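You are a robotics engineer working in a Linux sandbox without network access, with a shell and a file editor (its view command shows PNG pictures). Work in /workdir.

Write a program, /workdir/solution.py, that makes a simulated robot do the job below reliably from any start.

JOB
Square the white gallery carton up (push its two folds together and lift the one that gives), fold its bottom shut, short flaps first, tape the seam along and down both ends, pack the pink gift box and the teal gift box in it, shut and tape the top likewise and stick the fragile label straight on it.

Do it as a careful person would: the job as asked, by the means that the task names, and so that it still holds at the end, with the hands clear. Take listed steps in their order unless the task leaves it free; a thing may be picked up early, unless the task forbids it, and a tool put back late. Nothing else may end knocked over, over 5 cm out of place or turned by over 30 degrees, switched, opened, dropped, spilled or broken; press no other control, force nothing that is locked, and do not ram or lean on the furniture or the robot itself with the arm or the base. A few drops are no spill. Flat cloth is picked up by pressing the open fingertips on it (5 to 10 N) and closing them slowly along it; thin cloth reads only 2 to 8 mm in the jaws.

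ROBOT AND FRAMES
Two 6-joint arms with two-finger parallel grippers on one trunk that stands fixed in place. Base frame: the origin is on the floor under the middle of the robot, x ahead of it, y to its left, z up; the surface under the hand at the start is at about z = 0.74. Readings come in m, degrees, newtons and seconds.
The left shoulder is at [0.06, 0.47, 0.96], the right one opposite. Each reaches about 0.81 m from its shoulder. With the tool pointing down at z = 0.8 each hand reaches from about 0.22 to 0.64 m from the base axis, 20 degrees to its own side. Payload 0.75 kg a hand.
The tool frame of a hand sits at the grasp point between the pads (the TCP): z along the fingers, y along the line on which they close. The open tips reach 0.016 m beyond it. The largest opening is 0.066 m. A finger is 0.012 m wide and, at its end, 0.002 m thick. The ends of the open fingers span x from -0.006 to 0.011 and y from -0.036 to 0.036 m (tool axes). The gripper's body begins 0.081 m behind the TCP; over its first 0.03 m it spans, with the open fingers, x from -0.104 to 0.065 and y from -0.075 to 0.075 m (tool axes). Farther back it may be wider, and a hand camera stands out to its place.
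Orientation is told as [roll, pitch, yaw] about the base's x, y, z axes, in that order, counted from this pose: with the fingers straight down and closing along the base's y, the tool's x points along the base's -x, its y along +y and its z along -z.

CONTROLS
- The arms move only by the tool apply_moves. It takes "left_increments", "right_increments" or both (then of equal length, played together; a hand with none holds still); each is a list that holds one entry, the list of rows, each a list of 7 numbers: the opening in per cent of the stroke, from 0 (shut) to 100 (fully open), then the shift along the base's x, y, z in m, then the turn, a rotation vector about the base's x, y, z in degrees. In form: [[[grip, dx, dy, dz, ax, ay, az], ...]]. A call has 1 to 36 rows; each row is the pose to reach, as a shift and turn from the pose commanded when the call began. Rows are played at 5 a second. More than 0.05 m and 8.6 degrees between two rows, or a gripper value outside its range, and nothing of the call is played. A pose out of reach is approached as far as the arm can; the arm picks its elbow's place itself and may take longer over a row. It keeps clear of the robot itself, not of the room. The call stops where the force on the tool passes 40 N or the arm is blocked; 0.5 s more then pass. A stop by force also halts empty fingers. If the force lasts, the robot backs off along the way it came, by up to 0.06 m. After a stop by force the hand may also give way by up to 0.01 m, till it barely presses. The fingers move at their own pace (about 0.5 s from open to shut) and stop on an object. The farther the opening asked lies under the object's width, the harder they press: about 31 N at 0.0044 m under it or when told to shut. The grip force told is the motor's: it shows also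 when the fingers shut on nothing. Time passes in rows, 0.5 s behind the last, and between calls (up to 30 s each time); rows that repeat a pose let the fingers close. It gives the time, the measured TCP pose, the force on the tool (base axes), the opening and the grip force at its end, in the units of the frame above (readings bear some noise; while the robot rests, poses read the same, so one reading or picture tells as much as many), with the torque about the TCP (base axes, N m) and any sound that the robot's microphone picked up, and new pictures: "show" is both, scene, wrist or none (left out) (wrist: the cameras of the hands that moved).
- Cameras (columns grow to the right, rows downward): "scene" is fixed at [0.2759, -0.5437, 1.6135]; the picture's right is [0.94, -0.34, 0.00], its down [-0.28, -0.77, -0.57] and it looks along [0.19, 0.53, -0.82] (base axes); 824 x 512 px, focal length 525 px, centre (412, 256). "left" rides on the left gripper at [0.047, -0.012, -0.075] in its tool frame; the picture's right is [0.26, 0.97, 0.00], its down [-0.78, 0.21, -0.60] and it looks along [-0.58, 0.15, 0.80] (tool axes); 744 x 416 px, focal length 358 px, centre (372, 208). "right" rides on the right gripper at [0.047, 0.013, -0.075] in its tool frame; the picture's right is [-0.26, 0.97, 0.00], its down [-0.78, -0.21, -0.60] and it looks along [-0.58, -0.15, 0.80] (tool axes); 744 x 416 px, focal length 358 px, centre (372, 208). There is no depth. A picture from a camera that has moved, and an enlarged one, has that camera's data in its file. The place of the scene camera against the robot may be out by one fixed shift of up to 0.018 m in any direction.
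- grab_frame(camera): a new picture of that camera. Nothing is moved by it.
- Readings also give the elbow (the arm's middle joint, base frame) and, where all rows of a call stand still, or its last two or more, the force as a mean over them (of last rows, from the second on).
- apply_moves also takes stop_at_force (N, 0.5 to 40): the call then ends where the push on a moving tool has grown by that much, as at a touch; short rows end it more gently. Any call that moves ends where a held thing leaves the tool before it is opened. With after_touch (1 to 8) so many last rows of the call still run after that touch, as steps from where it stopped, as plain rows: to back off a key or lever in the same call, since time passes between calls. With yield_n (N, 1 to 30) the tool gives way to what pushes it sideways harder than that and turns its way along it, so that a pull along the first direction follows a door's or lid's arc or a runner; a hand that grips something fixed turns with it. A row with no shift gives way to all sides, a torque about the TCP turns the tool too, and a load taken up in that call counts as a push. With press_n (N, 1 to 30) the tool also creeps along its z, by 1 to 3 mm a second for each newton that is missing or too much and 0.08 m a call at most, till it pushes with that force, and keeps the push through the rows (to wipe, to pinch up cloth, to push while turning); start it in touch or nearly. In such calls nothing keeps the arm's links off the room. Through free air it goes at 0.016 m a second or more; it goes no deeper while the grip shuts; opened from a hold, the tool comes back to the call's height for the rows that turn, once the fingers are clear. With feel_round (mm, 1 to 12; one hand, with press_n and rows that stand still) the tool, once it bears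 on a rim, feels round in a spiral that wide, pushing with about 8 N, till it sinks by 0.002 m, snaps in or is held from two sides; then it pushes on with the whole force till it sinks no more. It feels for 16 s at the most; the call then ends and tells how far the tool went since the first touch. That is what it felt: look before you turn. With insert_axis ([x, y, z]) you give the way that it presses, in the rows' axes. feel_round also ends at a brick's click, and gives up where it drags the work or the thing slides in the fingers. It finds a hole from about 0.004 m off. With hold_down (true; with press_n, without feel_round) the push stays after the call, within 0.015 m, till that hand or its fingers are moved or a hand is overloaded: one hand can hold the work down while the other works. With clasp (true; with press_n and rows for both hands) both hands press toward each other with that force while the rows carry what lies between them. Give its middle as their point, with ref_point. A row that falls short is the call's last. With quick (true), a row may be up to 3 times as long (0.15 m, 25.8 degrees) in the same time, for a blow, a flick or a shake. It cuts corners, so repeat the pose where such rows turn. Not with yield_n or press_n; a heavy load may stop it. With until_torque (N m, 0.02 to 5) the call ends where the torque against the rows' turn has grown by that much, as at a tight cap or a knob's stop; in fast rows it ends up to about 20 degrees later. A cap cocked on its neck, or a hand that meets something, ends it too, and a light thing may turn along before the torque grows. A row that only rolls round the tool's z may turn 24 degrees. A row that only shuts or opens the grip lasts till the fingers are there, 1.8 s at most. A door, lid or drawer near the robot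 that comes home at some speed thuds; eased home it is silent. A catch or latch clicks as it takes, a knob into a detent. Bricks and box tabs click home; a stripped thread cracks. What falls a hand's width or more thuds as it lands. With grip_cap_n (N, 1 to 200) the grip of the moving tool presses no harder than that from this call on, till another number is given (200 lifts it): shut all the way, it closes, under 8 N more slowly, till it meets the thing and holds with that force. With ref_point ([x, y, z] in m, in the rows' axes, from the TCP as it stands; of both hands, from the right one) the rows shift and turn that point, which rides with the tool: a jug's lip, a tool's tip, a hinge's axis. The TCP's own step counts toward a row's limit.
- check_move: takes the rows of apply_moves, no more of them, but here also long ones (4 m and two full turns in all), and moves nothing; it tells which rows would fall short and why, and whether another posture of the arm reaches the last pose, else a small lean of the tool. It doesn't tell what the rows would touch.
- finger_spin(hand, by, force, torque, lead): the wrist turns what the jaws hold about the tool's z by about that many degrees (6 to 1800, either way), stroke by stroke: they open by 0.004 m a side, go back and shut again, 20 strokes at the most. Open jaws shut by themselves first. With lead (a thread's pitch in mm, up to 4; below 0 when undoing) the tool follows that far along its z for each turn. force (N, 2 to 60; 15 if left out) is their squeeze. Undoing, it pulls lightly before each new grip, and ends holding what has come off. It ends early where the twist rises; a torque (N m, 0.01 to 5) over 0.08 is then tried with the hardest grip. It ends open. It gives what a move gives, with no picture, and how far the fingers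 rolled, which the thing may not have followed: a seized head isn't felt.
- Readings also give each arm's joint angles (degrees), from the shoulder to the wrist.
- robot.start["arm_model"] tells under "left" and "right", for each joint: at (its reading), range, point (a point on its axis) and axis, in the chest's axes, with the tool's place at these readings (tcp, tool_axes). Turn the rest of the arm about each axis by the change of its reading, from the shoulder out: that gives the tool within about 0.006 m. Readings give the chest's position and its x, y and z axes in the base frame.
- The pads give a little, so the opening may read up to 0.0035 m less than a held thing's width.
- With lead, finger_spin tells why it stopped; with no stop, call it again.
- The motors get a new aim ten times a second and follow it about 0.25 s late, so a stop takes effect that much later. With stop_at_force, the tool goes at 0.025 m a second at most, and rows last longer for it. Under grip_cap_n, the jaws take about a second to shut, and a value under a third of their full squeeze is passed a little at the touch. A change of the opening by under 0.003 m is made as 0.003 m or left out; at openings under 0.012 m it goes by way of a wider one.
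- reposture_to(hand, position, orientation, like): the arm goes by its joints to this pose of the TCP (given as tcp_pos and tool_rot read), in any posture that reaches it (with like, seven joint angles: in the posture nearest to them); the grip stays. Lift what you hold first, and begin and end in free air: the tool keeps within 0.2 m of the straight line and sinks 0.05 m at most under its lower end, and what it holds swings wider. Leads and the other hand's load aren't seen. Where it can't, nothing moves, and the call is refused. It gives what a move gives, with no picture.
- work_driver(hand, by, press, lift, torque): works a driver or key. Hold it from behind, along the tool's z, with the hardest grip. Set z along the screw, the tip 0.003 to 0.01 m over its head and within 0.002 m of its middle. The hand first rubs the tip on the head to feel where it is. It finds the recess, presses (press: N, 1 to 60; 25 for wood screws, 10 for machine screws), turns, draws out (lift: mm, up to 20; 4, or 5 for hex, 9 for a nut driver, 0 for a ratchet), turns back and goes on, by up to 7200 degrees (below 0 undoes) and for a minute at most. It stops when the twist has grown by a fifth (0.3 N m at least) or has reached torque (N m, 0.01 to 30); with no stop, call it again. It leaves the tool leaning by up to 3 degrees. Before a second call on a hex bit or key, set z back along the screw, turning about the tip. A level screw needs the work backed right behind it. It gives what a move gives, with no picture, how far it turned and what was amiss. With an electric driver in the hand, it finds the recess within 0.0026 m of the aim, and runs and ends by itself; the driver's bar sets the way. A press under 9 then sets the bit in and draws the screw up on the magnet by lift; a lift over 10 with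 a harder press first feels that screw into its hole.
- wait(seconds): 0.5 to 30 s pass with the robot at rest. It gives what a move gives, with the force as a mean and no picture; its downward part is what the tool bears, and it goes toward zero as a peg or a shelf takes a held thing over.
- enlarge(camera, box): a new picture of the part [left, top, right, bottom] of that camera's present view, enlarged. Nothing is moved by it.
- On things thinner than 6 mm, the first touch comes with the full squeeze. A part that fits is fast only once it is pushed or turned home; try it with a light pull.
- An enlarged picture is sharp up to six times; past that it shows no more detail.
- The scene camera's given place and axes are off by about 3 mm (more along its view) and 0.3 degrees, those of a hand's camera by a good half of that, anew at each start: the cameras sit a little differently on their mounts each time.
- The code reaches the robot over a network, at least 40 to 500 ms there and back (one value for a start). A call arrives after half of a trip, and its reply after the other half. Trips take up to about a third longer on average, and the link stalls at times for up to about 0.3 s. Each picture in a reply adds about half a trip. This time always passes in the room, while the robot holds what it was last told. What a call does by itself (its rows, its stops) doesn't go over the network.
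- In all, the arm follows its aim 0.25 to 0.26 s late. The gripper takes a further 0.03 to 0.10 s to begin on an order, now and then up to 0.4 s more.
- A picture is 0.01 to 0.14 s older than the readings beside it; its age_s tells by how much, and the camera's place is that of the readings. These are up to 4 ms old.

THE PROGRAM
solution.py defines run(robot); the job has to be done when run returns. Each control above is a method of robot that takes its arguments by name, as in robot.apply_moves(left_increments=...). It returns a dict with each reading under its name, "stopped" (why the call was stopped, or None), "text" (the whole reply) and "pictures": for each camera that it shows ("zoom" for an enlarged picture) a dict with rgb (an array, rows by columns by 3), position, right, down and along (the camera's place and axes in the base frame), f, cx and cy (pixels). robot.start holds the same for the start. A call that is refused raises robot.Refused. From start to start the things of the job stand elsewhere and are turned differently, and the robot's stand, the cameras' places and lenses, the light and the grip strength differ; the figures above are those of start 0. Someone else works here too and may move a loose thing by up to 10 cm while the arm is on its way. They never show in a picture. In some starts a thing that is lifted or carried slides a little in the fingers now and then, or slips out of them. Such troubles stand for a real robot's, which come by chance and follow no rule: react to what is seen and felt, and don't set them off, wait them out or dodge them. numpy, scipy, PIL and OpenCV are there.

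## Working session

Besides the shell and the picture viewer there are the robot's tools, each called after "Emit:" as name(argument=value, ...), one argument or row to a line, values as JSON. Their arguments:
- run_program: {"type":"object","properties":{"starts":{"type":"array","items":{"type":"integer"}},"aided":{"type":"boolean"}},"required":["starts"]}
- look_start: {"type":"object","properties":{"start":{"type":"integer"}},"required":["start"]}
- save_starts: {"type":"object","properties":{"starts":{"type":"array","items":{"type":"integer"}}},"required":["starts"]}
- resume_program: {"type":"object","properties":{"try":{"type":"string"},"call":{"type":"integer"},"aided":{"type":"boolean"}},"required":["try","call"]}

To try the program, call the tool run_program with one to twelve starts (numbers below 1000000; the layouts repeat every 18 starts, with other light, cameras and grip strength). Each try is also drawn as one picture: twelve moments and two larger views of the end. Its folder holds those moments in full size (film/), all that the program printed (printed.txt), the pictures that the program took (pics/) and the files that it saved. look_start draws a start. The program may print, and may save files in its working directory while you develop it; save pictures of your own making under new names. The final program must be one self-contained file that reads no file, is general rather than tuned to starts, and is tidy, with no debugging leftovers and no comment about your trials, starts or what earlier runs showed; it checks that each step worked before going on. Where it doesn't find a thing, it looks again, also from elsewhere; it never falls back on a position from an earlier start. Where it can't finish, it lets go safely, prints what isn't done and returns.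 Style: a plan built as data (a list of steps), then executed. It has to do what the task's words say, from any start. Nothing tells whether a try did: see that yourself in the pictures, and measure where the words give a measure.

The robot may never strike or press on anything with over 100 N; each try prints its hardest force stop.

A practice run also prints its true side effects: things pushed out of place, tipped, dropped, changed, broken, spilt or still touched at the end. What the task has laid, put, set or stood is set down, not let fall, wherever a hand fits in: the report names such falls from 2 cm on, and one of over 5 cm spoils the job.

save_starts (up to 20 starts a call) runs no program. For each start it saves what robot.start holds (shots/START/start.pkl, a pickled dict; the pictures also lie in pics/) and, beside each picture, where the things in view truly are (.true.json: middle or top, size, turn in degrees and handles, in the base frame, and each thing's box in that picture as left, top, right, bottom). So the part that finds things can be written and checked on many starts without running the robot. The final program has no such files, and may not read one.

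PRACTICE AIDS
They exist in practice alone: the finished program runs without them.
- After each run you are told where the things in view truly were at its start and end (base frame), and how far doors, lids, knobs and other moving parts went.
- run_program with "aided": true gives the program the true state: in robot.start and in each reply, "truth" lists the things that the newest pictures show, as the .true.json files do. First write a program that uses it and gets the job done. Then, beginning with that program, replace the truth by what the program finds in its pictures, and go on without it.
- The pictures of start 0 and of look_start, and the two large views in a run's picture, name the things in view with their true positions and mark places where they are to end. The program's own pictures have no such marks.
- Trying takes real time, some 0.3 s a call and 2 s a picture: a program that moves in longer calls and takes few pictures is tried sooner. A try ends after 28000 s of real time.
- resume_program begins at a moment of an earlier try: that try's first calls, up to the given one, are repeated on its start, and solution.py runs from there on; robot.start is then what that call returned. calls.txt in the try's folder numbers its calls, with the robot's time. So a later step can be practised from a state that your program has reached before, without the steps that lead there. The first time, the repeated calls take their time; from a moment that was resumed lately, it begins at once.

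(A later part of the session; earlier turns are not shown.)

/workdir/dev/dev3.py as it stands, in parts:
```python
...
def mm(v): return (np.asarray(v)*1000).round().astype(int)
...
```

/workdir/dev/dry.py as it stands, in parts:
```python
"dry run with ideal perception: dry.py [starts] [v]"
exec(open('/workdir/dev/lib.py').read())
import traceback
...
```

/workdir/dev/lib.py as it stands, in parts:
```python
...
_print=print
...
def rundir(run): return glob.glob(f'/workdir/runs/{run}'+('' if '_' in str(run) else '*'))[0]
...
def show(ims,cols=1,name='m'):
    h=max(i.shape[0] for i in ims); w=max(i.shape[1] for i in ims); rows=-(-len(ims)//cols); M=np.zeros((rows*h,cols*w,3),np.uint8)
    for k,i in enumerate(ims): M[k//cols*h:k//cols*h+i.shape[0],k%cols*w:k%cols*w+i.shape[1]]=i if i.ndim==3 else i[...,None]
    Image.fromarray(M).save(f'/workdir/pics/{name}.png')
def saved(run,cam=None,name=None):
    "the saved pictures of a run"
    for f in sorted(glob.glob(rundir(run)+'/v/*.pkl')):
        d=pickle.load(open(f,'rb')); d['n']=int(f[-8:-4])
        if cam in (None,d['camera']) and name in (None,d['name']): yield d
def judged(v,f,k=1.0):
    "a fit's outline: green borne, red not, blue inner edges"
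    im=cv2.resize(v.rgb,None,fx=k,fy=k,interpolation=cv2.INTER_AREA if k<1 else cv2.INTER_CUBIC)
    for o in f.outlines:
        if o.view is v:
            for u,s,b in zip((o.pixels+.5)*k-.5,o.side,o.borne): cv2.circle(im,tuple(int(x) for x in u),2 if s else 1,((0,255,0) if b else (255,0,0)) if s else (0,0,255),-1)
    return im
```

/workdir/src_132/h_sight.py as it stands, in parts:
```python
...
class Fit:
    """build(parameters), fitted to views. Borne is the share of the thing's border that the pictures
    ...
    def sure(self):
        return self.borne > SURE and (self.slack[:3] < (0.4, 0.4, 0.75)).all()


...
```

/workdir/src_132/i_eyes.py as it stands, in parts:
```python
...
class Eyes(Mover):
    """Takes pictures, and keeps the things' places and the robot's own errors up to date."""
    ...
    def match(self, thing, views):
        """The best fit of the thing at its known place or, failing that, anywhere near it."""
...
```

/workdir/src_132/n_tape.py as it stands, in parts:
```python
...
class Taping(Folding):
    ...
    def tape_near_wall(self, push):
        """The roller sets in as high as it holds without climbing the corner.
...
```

```bash
cd /workdir && cat src/m_fold.py src/l_turn.py
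```

```text
# ------------------------------------------------------------ folding flaps

SHORT_SHUT = 85    # from here on, the long flaps pass over the short ones


class Folding(Turning):
    """Folds the upper flaps. Each has to go well past its place, since the card springs back."""

    def __init__(self, robot):
        super().__init__(robot)
        self.overbend = {}    # (end, side): the angle to which that short flap was last pushed

    def expect_flaps(self, angles):
        self.things['carton'] = self.things['carton'].bent({(side, 1): angle for side, angle in angles.items()})

    def least_fold(self, sides, *hands):
        """Measures these upper flaps, whatever their angles, and gives the smaller one."""
        if not self.glance('carton', *hands):
            self.see('carton')
            self.glance('carton', *hands)
        carton = self.things['carton']
        for side in sides:
            angles = range(-6, 112 if side in SHORT else 91, 3)
            carton = max((carton.bent({(side, 1): angle}) for angle in angles), key=lambda c: evidence(c, self.views))
        self.things['carton'] = Fit(carton.varied, carton.spread, self.views, (0.005, 0.003)).thing
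        return min(self.things['carton'].flaps[side, 1] for side in sides)

    def short_flaps_shut(self):
        frame = self.see('carton').frame
        if (self.end, 0) not in self.overbend:
            return False
        self.point_camera('left', frame(0, 0, CREASE[0]), 0.26, frame.R @ unit(Z + X), 20)
        return self.least_fold(SHORT, 'left') >= SHORT_SHUT

    def fold_short_flaps(self):
        carton = self.things['carton']
        if self.end == 'bottom' and max(carton.flaps[side, 1] for side in SHORT) < 15:
            self.break_crease()
        else:
            self.squeeze_short_flaps()

    def break_crease(self):
        """Bends one short flap by a pinch; that keeps the open tube from shearing flat."""
        def pinch(side, roll, lean, angle):
            return self.things['carton'].flap(side, 1, angle) @ Frame(Z * 0.06, rx(lean) @ tool_axes(-Z, X * roll))

        def bending_a_flap(*option):
            start = self.things['carton'].flaps[option[0], 1]
            return [pinch(*option, start) + Z * 0.05] + [pinch(*option, a) for a in np.linspace(start, 50, 6)]

        where, = self.close_in('carton', Way('right', bending_a_flap, [
            (side, roll, lean) for lean in (0, 15, -15) for side in (180, 0) for roll in (1, -1)], 0.03))
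        path = bending_a_flap(*where)
        self.go('right', path[1], 0.015)
        self.go('right', 0.0, hold=3, options={'grip_cap_n': 20})
        self.go('right', path[2:], 0.008, turn=4, hold=2)
        self.go('right', [pinch(*where, 40), pinch(*where, 28)], 0.008, turn=4)
        self.go('right', 0.03, hold=2)
        self.go('right', backed(self.aim('right'), 0.06))
        self.expect_flaps({where[0]: 26})

    def squeeze_short_flaps(self):
        """Each hand pushes its flap in with one finger, then squeezes the crease between flap and wall."""
        sides, leans = {'right': 180, 'left': 0}, {'right': 0, 'left': 16}

        def at(h, angle, roll, out=0.0):
            def course(*values):
                return np.interp(angle, [0, 30, 60, 90, 110, 135, 160, 175], values)
            carton = self.things['carton']
            wall = carton.wall(sides[h])
            pitch = course(32, 25, 15, 8, 4, 0, 0, 0) + leans[h] * course(0.5, 0.6, 0.8, 1, 1, 1, 1, 1)
            R, opening = wall.R @ aimed(180, pitch, roll), course(50, 55, 63, 66, 65, 48, 20, 10) / 1000
            point = carton.flap(sides[h], 1, angle)(CARD / 2 + out + 0.002 * max(0, cosd(angle)), 0,
                                                    course(56, 56, 54, 50, 47, 42, 38, 36) / 1000)
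            return placed(point - R[:, 0] * 0.01, R, fingertip(-np.sign(R[:, 1] @ wall.R[:, 0]), opening)), opening

        def pushing(h, angle):
            frame, opening = at(h, angle, rolls[h])
            return self.pressing(h, frame, -Z * 4 * sind(angle) * ramp(angle - start(h), 0, 20)), opening

        def start(h):
            return self.things['carton'].flaps[sides[h], 1]

        def folding_a_short_flap(h, roll):
            return ([at(h, start(h), roll, 0.02)[0] + Z * (0.04 + 0.04 * sind(start(h)))]
                    + [at(h, angle, roll)[0] for angle in np.linspace(start(h), 175, 10)])

        if max(map(start, sides)) > 45:
            del sides[max(sides, key=start)]
        rolls = dict(self.close_in('carton', *[Way(h, folding_a_short_flap, [(h, 90), (h, -90)], 0.055, (other(h),))
                                               for h in sides]))
        ends = {}
        for h, side in sides.items():
            last = self.overbend.get((self.end, side))
            ends[h] = 163 if last is None else min(175, last + 2 * max(0, 89 - start(h)))
            self.overbend[self.end, side] = ends[h]
        self.move(0.01, **{h: at(h, start(h), rolls[h], 0.008) for h in sides})
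        self.settle(*sides)
        self.move(0.006, hold=1, options={'grip_cap_n': FULL_GRIP},
                  **{h: [pushing(h, a) for a in np.linspace(start(h), ends[h], 30)] for h in sides})
        self.call('wait', seconds=9)
        self.move(0.01, hold=1, **{h: [at(h, a, rolls[h]) for a in np.linspace(ends[h], 75, 10)] for h in sides})
        self.move(**{h: self.aim(h) + Z * 0.08 for h in sides})
        self.expect_flaps({side: 88 for side in sides.values()})

    def long_flaps_folded(self):
        return self.least_fold(LONG) > 36

    def fold_long_flaps(self):
        """Both hands lay the long flaps flat; they spring half open till the tape holds them."""
        sides = {'right': 90, 'left': 270}

        def at(h, angle, roll, yaw, out=0.0):
            carton = self.things['carton']
            point = carton.flap(sides[h], 1, angle)(CARD / 2 + 0.002 + out, 0, 0.056 - 0.008 * angle / 90)
            return placed(point, carton.wall(sides[h]).R @ aimed(180 + yaw, 55 - angle / 9, roll), TIP)

        def start(h):
            return self.things['carton'].flaps[sides[h], 1]

        def folding_a_long_flap(h, option):
            return ([at(h, start(h), *option, 0.025) + Z * 0.02]
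                    + [at(h, angle, *option) for angle in np.linspace(start(h), 90, 7)])

        if max(map(start, sides)) < 12 and not self.is_at(FOLDING_PLACE, 0.02, 7):
            return self.carry(FOLDING_PLACE)
        options = [(roll, yaw) for yaw in (0, 20, -20, 40, -40, 55, -55) for roll in (0, 90, -90, 180)]
        ways = dict(self.close_in('carton', *[Way(h, folding_a_long_flap, [(h, o) for o in options], 0.0, (other(h),))
                                              for h in sides]))
        self.move(0.01, **{h: at(h, start(h), *ways[h], 0.006) for h in sides})
        self.settle(*sides)
        self.move(0.006, hold=1, **{h: [at(h, a, *ways[h]) for a in np.linspace(start(h), 92, 19)] for h in sides})
        self.call('wait', seconds=6)
        self.move(0.008, **{h: [at(h, a, *ways[h]) for a in range(90, 39, -10)] + [at(h, 40, *ways[h], 0.03)]
                            for h in sides})
        self.expect_flaps({side: 46 for side in LONG})


# --------------------------------------------------------- turning the carton

FOLDING_PLACE = Frame(vec(0.42, -0.15, 0), rz(133))    # where both hands reach all flaps and the whole seam
FILLING_PLACE = Frame(vec(0.44, -0.27, 0), rz(115))    # where the right hand reaches into it
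LID = 0.053    # the outside of the shut flaps, above the carton's middle


class Turning(Squaring):
    """Stands the carton on either end at a place of work."""

    def __init__(self, robot):
        super().__init__(robot)
        self.end = 'bottom'    # the end toward which the carton's z points

    def stands(self, end, place):
        if end != self.end:
            self.end, self.things['carton'] = end, self.things['carton'].from_other_end()
        self.things['carton'] = self.see('carton').facing(place.R[:, 0])
        return self.is_at(place, 0.012, 4)

    def is_at(self, place, distance, degrees):
        frame = self.things['carton'].frame
        return frame.near(place + Z * frame.p[2], distance, degrees)

    def stand(self, _end, place):
        if self.things['carton'].frame.R[2, 2] < -0.7:
            self.tip_over()
        else:
            self.carry(place)

    def low_way(self, goal, clearance):
        """Frames that take the carton to the goal, just clear of the table."""
        carton = self.things['carton']
        return [carton.at(carton.frame.toward(goal, t)).on_table().frame + Z * clearance for t in np.linspace(0, 1, 9)]

    def carry(self, place):
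        """Takes the carton by a flap and the wall under it, and stands it at the place."""
        clearance = 0.002 if self.things['carton'].frame.R[2, 2] > 0.7 else 0.025

        def carrying_the_carton(side, roll, lean, turn):
            carton = self.things['carton']
            grip = carton.wall(side) @ Frame(Z * 0.056, rx(lean) @ tool_axes(-Z, X * roll))
            held = carton.frame.inverse() @ grip
            way = [frame @ held for frame in self.low_way(place @ Frame(Z * 0, rz(turn)), clearance)]
            down = way[-1] - Z * (clearance - 0.001)
            return [backed(grip, 0.1), grip] + way + [down, backed(down, 0.1)]

        def options():
            carton = self.things['carton']
            sides = [side for side in LONG + SHORT if carton.wall(side).R[2, 0] > -0.5 and carton.flaps[side, 1] < 12]
            turns = [turn for turn in (0, 180) if self.room('carton', self.low_way(
                place @ Frame(Z * 0, rz(turn)), clearance)[2:]) > 0.005]
            return [(side, roll, lean, turn)
                    for side in sides for lean in (0, 15, -15) for roll in (1, -1) for turn in turns]

        path = carrying_the_carton(*self.close_in('carton', Way('right', carrying_the_carton, options, 0.03))[0])
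        self.go('right', path[1], 0.015)
        self.take('right', 'carton', (0.0005, 0.008))
        self.go('right', path[2:-2], 0.015, turn=4)
        self.go('right', path[-2], 0.006)
        self.release('right', 0.03)
        self.go('right', path[-1])

    def tip_over(self):
        """Lays the carton that stands on its open flaps on a long wall, those flaps toward the robot.
        The right hand pushes a short flap aside to take the near long flap by its end."""
        opening, inward = 0.028, 0.034

        def lower():
            return self.things['carton'].from_other_end().facing(FOLDING_PLACE.R[:, 0])

        def steady(yaw, pitch, roll, height=0.0):
            frame = lower().frame
            return placed(frame(0, 0, LID + height), frame.R @ aimed(yaw, pitch, roll), TIP)

        def steadying_the_carton(*option):
            return [steady(*option, 0.04), steady(*option)]

        def at_flap(depth):
            carton = lower()
            y = carton.frame.local(carton.flap(90, -1)(0, 0, 0.04))[1]
            return placed(carton.frame(-0.1035 + depth, y, -0.096), carton.frame.R @ aimed(0, 55), LEAD)

        def way(x, y):
            turn = lower().frame.inverse() @ self.things['carton'].frame
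            return self.low_way(Frame(vec(x, y, 0), rz(90) @ rx(90)) @ turn, 0.012)

        def tipping_the_carton(x, y):
            held = self.things['carton'].frame.inverse() @ at_flap(inward)
            frames = [frame @ held for frame in way(x, y)]
            down = frames[-1] - Z * 0.012
            return [at_flap(-0.025), at_flap(0), at_flap(inward)] + frames + [down, down - Y * 0.06]

        def options():
            return [(x, y)
                    for y in (-0.1, -0.13, -0.16) for x in (0.46, 0.48) if self.room('carton', way(x, y)) > 0.008]

        place, where = self.close_in('carton', Way('right', tipping_the_carton, options, opening), Way(
            'left', steadying_the_carton,
            [(yaw, pitch, roll) for pitch in (60, 45) for yaw in (180, 160) for roll in (0, 180)], 0.05))
        path = tipping_the_carton(*place)
        self.go('left', steady(*where, 0.004), 0.01)
        self.press('left', steady(*where), -Z * 15)
        self.go('right', path[2], 0.004, hold=1)
        self.settle('right')
        self.take('right', 'carton', (0.0005, 0.008))
        self.lift_off('left', 0.06)
        self.things['carton'] = self.carried('right')
        self.rest('left')
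        self.go('right', path[3], 0.008)
        self.go('right', path[4:-2], 0.015, turn=4)
        self.go('right', path[-2], 0.008)
        self.release('right', opening)
        self.go('right', path[-1], 0.01)
        carton = self.things['carton']
        self.things['carton'] = carton.bent({(max(SHORT, key=lambda side: -carton.wall(side).p[1]), 1): 18})
```

```bash
cd /workdir && cat > /tmp/v.py <<'E'
exec(open('/workdir/dev/lib.py').read())
ims=[]
for run,a,b in (('132_start113',368,377),('132_start111',316,327)):
    for f in sorted(glob.glob(rundir(run)+'/v/*.pkl')):
        n=int(f[-8:-4])
        if a<=n<=b:
            d=pickle.load(open(f,'rb'))
            if d['name']!='carton': continue
            im=cv2.resize(d['view'].rgb,(480,290),interpolation=cv2.INTER_AREA); cv2.putText(im,f"{run[-3:]} {n} {d['camera']}",(5,15),0,0.5,(255,255,0)); ims.append(im)
show(ims,4)
E
python3 /tmp/v.py
```

```text
(no output)
```

View /workdir/pics/m.png

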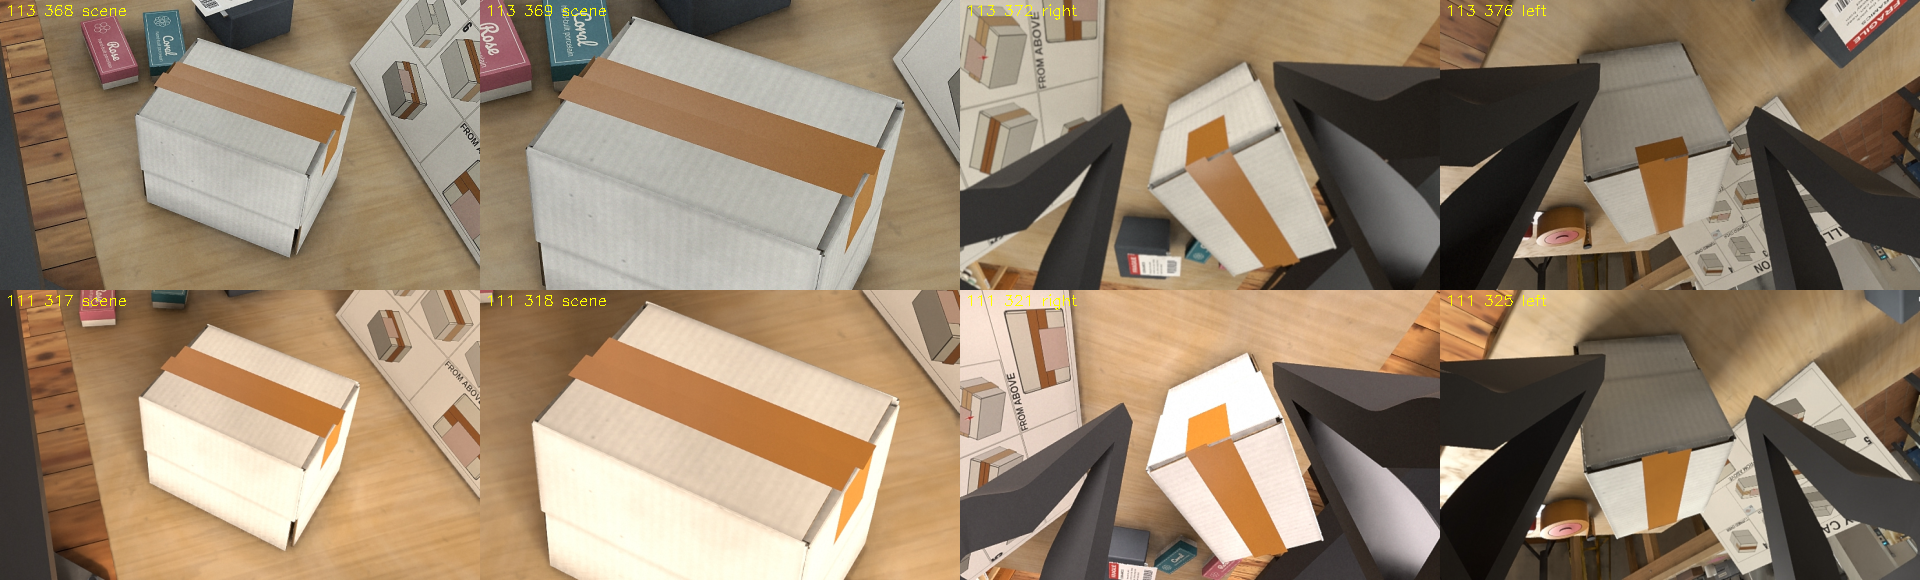

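```bash
cd /workdir && for r in runs/132_* runs/116_* runs/112_*; do echo -n "$(basename $r): "; awk '/^== near wall/{f=1; printf "[%s ", $4} f&&/heard/{printf "%s%s ", $2, substr($4,1,1)} f&&/laying_the_gun/{f=0; printf "] "}' $r/log.txt; echo; done; diff src_126/n_tape.py src/n_tape.py
```

```text
132_start108: [@282 295r 296r 297r 300s ] [@616 631r 632r 633r 636s ] 
132_start111: [@285 311s ] [@384 396r 397r 399r 403s ] [@705 719r 720r 721r 724s ] 
132_start113: [@335 350r 357r 358s ] [@460 474r 479r 480r 481r 484s ] [@829 842r 847r 848r 849r 851s 853s ] 
132_start114: [@304 319r 324r 325r 326r 329s ] [@667 680r 681r 682r 685s ] 
132_start115: [@297 310r 311r 313r 316s ] [@609 624r 625r 627r 628s 631s ] 
132_start117: [@335 347r 353r 354r 355r 358s ] [@698 718r 719r 720r 723s ] 
116_start20: [@288 303r 304r 305r 308s ] [@603 617r 618r 619r 622s ] 
116_start21: [@286 299r 300r 301r 304s ] [@603 617r 618r 619r 622s ] 
116_start24: [@281 294r 295r 297r 300s ] [@588 606r 607r 608r 611s ] 
116_start25: [@292 307r 308r 309r 312s ] 
116_start26: 
116_start27: [@318 331r 332r 333r 336s ] [@690 705r 706r 707r 710s ] 
116_start28: [@293 305r 307r 308r 310s ] [@610 622r 623r 624r 627s ] 
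116_start32: [@281 282r 300r 310r 313r 317s ] [@602 615r 616r 617r 620s ] 
116_start34: [@289 303r 305r 306r 309s ] [@610 625r 626r 627r 630s ] 
116_start48: [@294 307r 308r 309r 312s ] [@622 637r 638r 639r 640s 642s ] 
112_start18: [@289 301r 303r 304r 307s ] [@606 620r 621r 626r 627r 628r 629s 631s ] 
112_start19: [@304 317r 318r 319r 322s ] [@626 640r 641r 642r 645s ] 
112_start21: 
112_start22: [@289 304r 305r 306r 309s ] [@614 628r 629r 630r 633s ] 
112_start23: [@289 304r 305r 306r 309s ] [@634 647r 648r 649r 652s ] 
112_start29: [@305 318r 319r 320r 323s ] [@627 640r 641r 642r 645s ] 
112_start30: [@295 309r 310r 312r 315s ] [@613 637s ] [@716 736r 737r 738r 741s ] 
112_start31: [@297 310r 312r 313r 316s ] [@644 657r 658r 659r 662s ] 
112_start33: [@290 305r 306r 307r 310s ] [@620 621r 622r 634r 635r 636r 639s ] 
112_start35: [@288 303r 304r 305r 308s ] [@629 642r 643r 644r 647s ] 
195,196c195,197
<         """Takes the roller from where it truly is out from a wall, and up to this height."""
<         (x, _, z), pose, frame = self.roller(), self.pose('right'), self.things['carton'].level()
---
>         """Takes the roller from where it truly is out from a wall, and up to this height.
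>         At the far wall the gun leans less as it rises; a stretched arm takes its own friction for a push."""
>         (x, y, z), pose, frame = self.roller(), self.pose('right'), self.things['carton'].level()
198c199,201
<         self.go('right', [pose + frame.R @ vec(outward, 0, up) for up in (0.004, max(0.01, height - z))], 0.006)
---
>         self.go('right', [pose.turned(spin(frame.R[:, 1] * turn * (outward < 0)), frame(x, y, z))
>                           + frame.R @ vec(outward, 0, up) for turn, up in ((4, 0.004), (16, max(0.01, height - z)))],
>                 0.008)
217c220
<         self.come_off(0.004, OVER_TOP + 0.008)
---
>         self.come_off(0.005, OVER_TOP + 0.008)
269c272
<             if self.roller(-1.5)[0] > OVER_END - 0.011:
---
>             if self.roller(-1.5) @ (X - Z) > OVER_END - OVER_TOP + 0.0045:
```

```bash
cd /workdir && grep -l near_wall dev/x*.py dev/t*.py; for f in $(grep -l near_wall dev/x*.py); do echo "--$f"; cat $f; done; sed -n '285,312p' runs/132_start111/calls.txt | cut -c1-140
```

```text
dev/x1.py
--dev/x1.py
def experiment(g):
    F=g.things['carton'].level()
    def tellit(tag):
        g.picture('scene','trace',g.pose('left')(TIP)+grid((-0.02,0.02),(-0.02,0.02),0.02))
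        g.picture('scene','carton',F.p+grid((-0.2,0.2),(-0.2,0.2),0.2)+Z*0.03)
        C=true_carton(g.truth,g.things.get('carton'))
        print(g.n,tag,tell(C)[:60],'left tip',mm(C.frame.local(g.pose('left')(TIP))),g.force('left'),g.width('left'),g.reading['left_gripper_force'])
    tellit('start'); print((F.R.T@g.pose('left').R).round(2))
    g.tape_near_wall(1.0); tellit('taped')
    p=g.pose('left')
    for z in (0.002,0.006,0.012,0.02):
        g.go('left',p+Z*z,0.005); tellit(f'up {z}')
    g.go('left',0.01,hold=2); tellit('opened')
    g.go('left',p+Z*0.04,0.005); tellit('up')
285 686.4 s apply_moves
286 693.1 s apply_moves
287 695.2 s apply_moves
288 697.0 s apply_moves
289 701.7 s apply_moves
290 703.3 s apply_moves
291 706.4 s apply_moves
292 706.9 s enlarge
293 707.5 s grab_frame
294 709.7 s apply_moves
295 710.8 s apply_moves
296 712.0 s apply_moves
297 713.4 s apply_moves
298 714.9 s apply_moves
299 716.6 s apply_moves
300 718.6 s apply_moves
301 720.1 s apply_moves
302 721.4 s apply_moves
303 722.5 s apply_moves
304 724.1 s apply_moves
305 725.6 s apply_moves
306 727.8 s apply_moves
307 734.2 s apply_moves
308 738.3 s apply_moves
309 741.7 s apply_moves
310 746.5 s apply_moves
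311 751.7 s apply_moves
312 756.6 s apply_moves
```

```bash
cd /workdir && cat > dev/x8.py <<'E'
def experiment(g):
    g.tape_near_wall(1.0)
E
dev/mk dev/x8.py GUN=1
```

```text
built
```

Emit:
resume_program(
  try="132_start111",
  call=285,
  aided=true,
)

```text
start 111: the program ran to its end; ended at 739 s after 28 calls; force stops 0; side effects: pk carton front bottom is still touched; pk gun is still touched; picture: runs/133_start111/film.png
truly, at the start (base frame, m): white gallery carton middle [0.42, -0.02, 0.742], turned -90.0 degrees; pink gift box middle [0.307, 0.255, 0.757], turned -101.0 degrees; white gallery carton inside top [0.375, -0.02, 0.813], turned -90.0 degrees; teal gift box middle [0.438, 0.261, 0.757], turned -112.0 degrees; fragile label middle [0.54, 0.263, 0.815], turned -86.0 degrees; label feeder middle [0.566, 0.265, 0.777], turned -86.0 degrees; white gallery carton left bottom flap middle [0.338, 0.01, 0.748], turned to 0.0 degrees (shut 90.0, open 0.0); white gallery carton front bottom flap middle [0.334, -0.02, 0.742], turned to 0.0 degrees (shut 90.0, open 0.0); white gallery carton left wall middle [0.42, 0.01, 0.748], turned to 2.0 degrees (shut 90.0, open 0.0); white gallery carton back bottom flap middle [0.334, -0.16, 0.751], turned to 0.0 degrees (shut 90.0, open 0.0); white gallery carton right bottom flap middle [0.338, -0.19, 0.744], turned to -0.0 degrees (shut 90.0, open 0.0); white gallery carton back wall middle [0.42, -0.16, 0.751], turned to 178.0 degrees (shut 90.0, open 0.0); white gallery carton left top flap middle [0.502, 0.01, 0.748], turned to 0.0 degrees (shut 90.0, open 0.0); white gallery carton front top flap middle [0.506, -0.02, 0.742], turned to 0.0 degrees (shut 90.0, open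 0.0); white gallery carton right wall middle [0.42, -0.19, 0.744], turned to 2.0 degrees (shut 90.0, open 0.0); white gallery carton back top flap middle [0.506, -0.16, 0.751], turned to 0.0 degrees (shut 90.0, open 0.0)
truly, at the end (base frame, m): white gallery carton middle [0.476, -0.098, 0.861], turned 132.0 degrees; pink gift box middle [0.307, 0.255, 0.757], turned -101.0 degrees; white gallery carton inside top [0.422, -0.146, 0.906], turned 132.0 degrees; teal gift box middle [0.438, 0.261, 0.757], turned -112.0 degrees; fragile label middle [0.54, 0.263, 0.815], turned -86.0 degrees; white gallery carton right bottom flap middle [0.375, -0.096, 0.905], turned to 95.7 degrees (shut 90.0, open 0.0); white gallery carton front bottom flap middle [0.449, -0.122, 0.912], turned to 90.6 degrees (shut 90.0, open 0.0); red tape gun middle [0.322, -0.032, 1.131], turned -51.0 degrees; white gallery carton right wall middle [0.352, -0.069, 0.861], turned to 87.8 degrees (shut 90.0, open 0.0); white gallery carton back bottom flap middle [0.392, -0.167, 0.912], turned to 90.4 degrees (shut 90.0, open 0.0); white gallery carton left bottom flap middle [0.466, -0.193, 0.904], turned to 96.0 degrees (shut 90.0, open 0.0); white gallery carton back wall middle [0.366, -0.191, 0.861], turned to 92.2 degrees (shut 90.0, open 0.0); white gallery carton right top flap middle [0.352, -0.069, 0.779], turned to -0.0 degrees (shut 90.0, open 0.0); white gallery carton front top flap middle [0.475, -0.098, 0.775], turned to 0.3 degrees (shut 90.0, open 0.0); white gallery carton left wall middle [0.489, -0.22, 0.861], turned to 87.8 degrees (shut 90.0, open 0.0); white gallery carton back top flap middle [0.366, -0.19, 0.775], turned to 0.9 degrees (shut 90.0, open 0.0)
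truly, parts that move: white gallery carton left bottom flap turns from 90 (shut) to 0 (open) degrees: 0 at the start, -0.4 to 157.4 on the way, 96 at the end; white gallery carton front bottom flap turns from 90 (shut) to 0 (open) degrees: 0 at the start, -0.5 to 90.6 on the way, 90.6 at the end; white gallery carton left wall turns from 90 (shut) to 0 (open) degrees: 2 at the start, 2 to 135 on the way, 87.8 at the end; white gallery carton back bottom flap turns from 90 (shut) to 0 (open) degrees: 0 at the start, -0.7 to 90.5 on the way, 90.4 at the end; white gallery carton right bottom flap turns from 90 (shut) to 0 (open) degrees: -0 at the start, -0 to 158.1 on the way, 95.7 at the end; white gallery carton back wall turns from 90 (shut) to 0 (open) degrees: 178 at the start, 45 to 178 on the way, 92.2 at the end; white gallery carton left top flap turns from 90 (shut) to 0 (open) degrees: 0 at the start, 0 to 0 on the way, 0 at the end; white gallery carton front top flap turns from 90 (shut) to 0 (open) degrees: 0 at the start, -2.4 to 1.7 on the way, 0.3 at the end
```

Emit:
resume_program(
  try="132_start113",
  call=335,
  aided=true,
)

```text
start 113: the program ran to its end; ended at 752 s after 38 calls; force stops 0; side effects: pk carton front bottom is still touched; pk gun is still touched; picture: runs/134_start113/film.png
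truly, at the start (base frame, m): white gallery carton middle [0.42, -0.12, 0.742], turned -90.0 degrees; pink gift box middle [0.33, 0.139, 0.757], turned -87.0 degrees; white gallery carton inside top [0.375, -0.12, 0.813], turned -90.0 degrees; teal gift box middle [0.414, 0.127, 0.757], turned -99.0 degrees; fragile label middle [0.522, 0.158, 0.815], turned -79.0 degrees; label feeder middle [0.548, 0.163, 0.777], turned -79.0 degrees; white gallery carton left bottom flap middle [0.338, -0.09, 0.748], turned to 0.0 degrees (shut 90.0, open 0.0); white gallery carton front bottom flap middle [0.334, -0.12, 0.742], turned to 0.0 degrees (shut 90.0, open 0.0); white gallery carton left wall middle [0.42, -0.09, 0.748], turned to 2.0 degrees (shut 90.0, open 0.0); white gallery carton back bottom flap middle [0.334, -0.26, 0.751], turned to 0.0 degrees (shut 90.0, open 0.0); white gallery carton right bottom flap middle [0.338, -0.29, 0.744], turned to -0.0 degrees (shut 90.0, open 0.0); white gallery carton back wall middle [0.42, -0.26, 0.751], turned to 178.0 degrees (shut 90.0, open 0.0); white gallery carton left top flap middle [0.502, -0.09, 0.748], turned to 0.0 degrees (shut 90.0, open 0.0); white gallery carton right wall middle [0.42, -0.29, 0.744], turned to 2.0 degrees (shut 90.0, open 0.0); white gallery carton front top flap middle [0.506, -0.12, 0.742], turned to 0.0 degrees (shut 90.0, open 0.0); white gallery carton back top flap middle [0.506, -0.26, 0.751], turned to 0.0 degrees (shut 90.0, open 0.0)
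truly, at the end (base frame, m): white gallery carton middle [0.493, -0.102, 0.861], turned 137.0 degrees; pink gift box middle [0.33, 0.139, 0.757], turned -87.0 degrees; white gallery carton inside top [0.444, -0.155, 0.906], turned 137.0 degrees; teal gift box middle [0.414, 0.127, 0.757], turned -99.0 degrees; fragile label middle [0.522, 0.158, 0.815], turned -79.0 degrees; white gallery carton right bottom flap middle [0.392, -0.109, 0.907], turned to 92.6 degrees (shut 90.0, open 0.0); red tape gun middle [0.329, -0.049, 1.129], turned -52.0 degrees; white gallery carton front bottom flap middle [0.468, -0.129, 0.912], turned to 90.5 degrees (shut 90.0, open 0.0); white gallery carton right wall middle [0.367, -0.084, 0.861], turned to 87.3 degrees (shut 90.0, open 0.0); white gallery carton back bottom flap middle [0.415, -0.177, 0.912], turned to 90.3 degrees (shut 90.0, open 0.0); white gallery carton left bottom flap middle [0.491, -0.197, 0.903], turned to 98.0 degrees (shut 90.0, open 0.0); white gallery carton back wall middle [0.39, -0.203, 0.861], turned to 92.7 degrees (shut 90.0, open 0.0); white gallery carton right top flap middle [0.367, -0.084, 0.779], turned to -0.0 degrees (shut 90.0, open 0.0); white gallery carton front top flap middle [0.493, -0.102, 0.775], turned to -0.2 degrees (shut 90.0, open 0.0); white gallery carton left wall middle [0.516, -0.222, 0.861], turned to 87.3 degrees (shut 90.0, open 0.0); white gallery carton back top flap middle [0.391, -0.203, 0.775], turned to 1.5 degrees (shut 90.0, open 0.0)
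truly, parts that move: white gallery carton left bottom flap turns from 90 (shut) to 0 (open) degrees: 0 at the start, 0 to 162 on the way, 98 at the end; white gallery carton front bottom flap turns from 90 (shut) to 0 (open) degrees: 0 at the start, -1.5 to 90.6 on the way, 90.5 at the end; white gallery carton left wall turns from 90 (shut) to 0 (open) degrees: 2 at the start, 2 to 135 on the way, 87.3 at the end; white gallery carton back bottom flap turns from 90 (shut) to 0 (open) degrees: 0 at the start, -1.5 to 90.4 on the way, 90.3 at the end; white gallery carton right bottom flap turns from 90 (shut) to 0 (open) degrees: -0 at the start, -0 to 156.9 on the way, 92.6 at the end; white gallery carton back wall turns from 90 (shut) to 0 (open) degrees: 178 at the start, 45 to 178 on the way, 92.7 at the end; white gallery carton left top flap turns from 90 (shut) to 0 (open) degrees: 0 at the start, 0 to 0 on the way, 0 at the end; white gallery carton right wall turns from 90 (shut) to 0 (open) degrees: 2 at the start, 2 to 135 on the way, 87.3 at the end
```

```bash
cd /workdir && for r in runs/133_* runs/134_*; do echo $r; cut -c1-170 $r/log.txt; done
```

```text
runs/133_start111
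resumed (np.float64(0.0006), -132, '/workdir/runs/132_start111/st/285.pkl')
== near wall @285 t686.4
 287  carton [ 4 -5  0] roller [113  -2  69] read [110   1  69] turn [-0.1  0.4 -0.7] eff [-0.4 -1.1  2.4] w 0.0218
 289  carton [ 4 -5  0] roller [132  -2  62] read [128   1  61] turn [-0.1  0.5 -0.7] eff [-0.3 -1.2  2.3] w 0.0218
   291 l steadying_the_carton [0.05, -0.045, 130, 50, 180]
  gun 295 [-55 -16  -1] [-0.5 -3.5  1.5] [ 0 -3 -3] 
 297  carton [ 4 -5  0] roller [126   1  50] read [125   3  45] turn [ 0.  -0.2  1.1] eff [-0.6 -0.8  3.4] w 0.0218
 300  carton [ 4 -5  0] roller [126  -1  36] read [125  -1  31] turn [ 0.1 -0.6  0.8] eff [0.1 0.6 3. ] w 0.0218
 302  carton [ 4 -5  0] roller [118  -4  40] read [117  -1  36] turn [-0.   0.1  0.8] eff [-0.4  0.3  2.5] w 0.0218
  TEXT 303 ['heard: rip']
 304  carton [ 4 -5  0] roller [119  -3  39] read [107   0  50] turn [-0.   0.1 -4.8] eff [-4.6 -0.2  0.8] w 0.0231
  TEXT 305 ['heard: rip']
 306  carton [ 4 -5  0] roller [118  -4  18] read [107   0  28] turn [-0.   0.1 -4.4] eff [-4.4 -0.1  2.6] w 0.0231
  TEXT 307 ['heard: rip']
 308  carton [ 4 -5  0] roller [119  -4  -1] read [107  -1  10] turn [-0.   0.1 -4.5] eff [-4.6  1.2  3. ] w 0.0231
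 310  carton [ 4 -5  0] roller [125  -2  -8] read [113   0   3] turn [ 0.  -0.3 -5. ] eff [ 0.2 -1.   0.8] w 0.0228
 312  carton [ 4 -5  0] roller [126  -7   1] read [111  -2   5] turn [-0.1  0.4 -4.3] eff [ 0.2 -0.5  0.3] w 0.0228
  TEXT 313 ['heard: snap']
end call 313 real 69 cpu 2
runs/134_start113
resumed (np.float64(0.0006), -132, '/workdir/runs/132_start113/st/335.pkl')
== near wall @335 t695.8
 337  carton [-9 -4  0] roller [102   0  69] read [109   1  68] turn [ 0.3 -1.5  0.1] eff [ 0.2 -2.2  2.1] w 0.0216
 339  carton [-9 -4  0] roller [122   2  56] read [129   3  56] turn [ 0.3 -1.4 -0.2] eff [ 0.1 -2.9  3.6] w 0.0216
   341 l steadying_the_carton [0.05, -0.045, 130, 50, 180]
  gun 345 [-48 -16  -6] [-1.   0.3  1.1] [-10   3  -2] 
 347  carton [-9 -4 -1] roller [114   2  50] read [127   3  43] turn [ 0.2 -1.2  2.1] eff [-0.4 -2.3  3.6] w 0.0216
 352  carton [-9 -4 -1] roller [110   0  47] read [122   2  42] turn [ 0.2 -1.   1.7] eff [ 0.4 -1.9  0.9] w 0.0216
 354  carton [-9 -4 -1] roller [105  -1  44] read [117   1  39] turn [ 0.2 -0.9  1.7] eff [-0.9 -2.3  0.1] w 0.0216
  TEXT 355 ['heard: rip']
 356  carton [-11  -5  -1] roller [99  1 56] read [107   1  55] turn [ 0.3 -1.6 -0. ] eff [-5.5 -0.3 -1.2] w 0.0216
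 358  carton [-11  -5  -1] roller [99 -1 55] read [108  -3  51] turn [ 0.4 -2.3  1.3] eff [-6.9  0.2 -5.6] w 0.0216
 360  carton [-13  -4  -1] roller [97  1 56] read [109  -3  43] turn [ 0.5 -2.8  4.2] eff [-7.6 -0.6 -7.2] w 0.0219
 362  carton [-13  -4  -1] roller [97  0 55] read [109  -2  39] turn [ 0.5 -2.5  5.1] eff [-8.1 -1.6 -8.6] w 0.0221
 364  carton [-13  -5  -1] roller [96  2 57] read [110  -2  37] turn [ 0.5 -2.9  6.3] eff [-8.3 -1.9 -8.7] w 0.0223
 366  carton [-14  -5  -1] roller [96  1 56] read [109  -2  31] turn [ 0.5 -2.7  7.5] eff [ -8.3  -2.8 -10.5] w 0.0228
 368  carton [-14  -3  -1] roller [95 -2 58] read [109  -4  29] turn [ 0.5 -2.8  8.9] eff [ -8.4  -2.3 -13.3] w 0.0235
 370  carton [-14  -3  -1] roller [106   4   5] read [112   3   6] turn [ 0.4 -2.2 -0.8] eff [-0.2 -2.4 -0.2] w 0.0219
  TEXT 371 ['heard: snap']
 372  carton [-14  -4  -1] roller [104   5   4] read [112   4   2] turn [ 0.3 -1.6 -0.5] eff [-0.9 -2.3  0.7] w 0.0219
end call 373 real 79 cpu 2
```

```bash
cd /workdir && cat > /tmp/v.py <<'E'
exec(open('/workdir/dev/lib.py').read())
ims=[]
for run,n in (('132_start113',380),('132_start114',229)):
    d=pickle.load(open(rundir(run)+f'/v/{n:04}.pkl','rb')); v=d['view']; G=d['things']['gun']
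    f=Fit(G.varied,G.spread,[v]); _print(d['camera'],mm(G.frame.p),mm(f.thing.frame.p),f.borne,f.slack,f.merit,f.sure())
    f2=Eyes.match(None,G,[v]); _print('   ',mm(f2.thing.frame.p),f2.borne,f2.slack,f2.merit,f2.thing.frame.R[2,2],sum(np.abs(o.side).sum() for o in f2.outlines))
    ims+=[judged(v,f),judged(v,f2)]
show(ims,2)
E
python3 /tmp/v.py
```

```text
right [ 454 -540  769] [ 449 -542  769] 0.8333333333333334 [0.06719756 0.09818412 0.1463204 ] 2.649847094801223 True
    [ 450 -577  769] 1.0 [0.29620496 0.17465698 0.23946236] 2.710144927536232 -1.0 35.0
right [ 505 -455  769] [ 504 -454  769] 0.7843137254901961 [0.08293962 0.10452708 0.15429174] 2.5781281584798865 True
    [ 510 -489  769] 1.0 [0.2561929 0.1679675 0.2208192] 2.7222222222222223 -1.0 37.0
```

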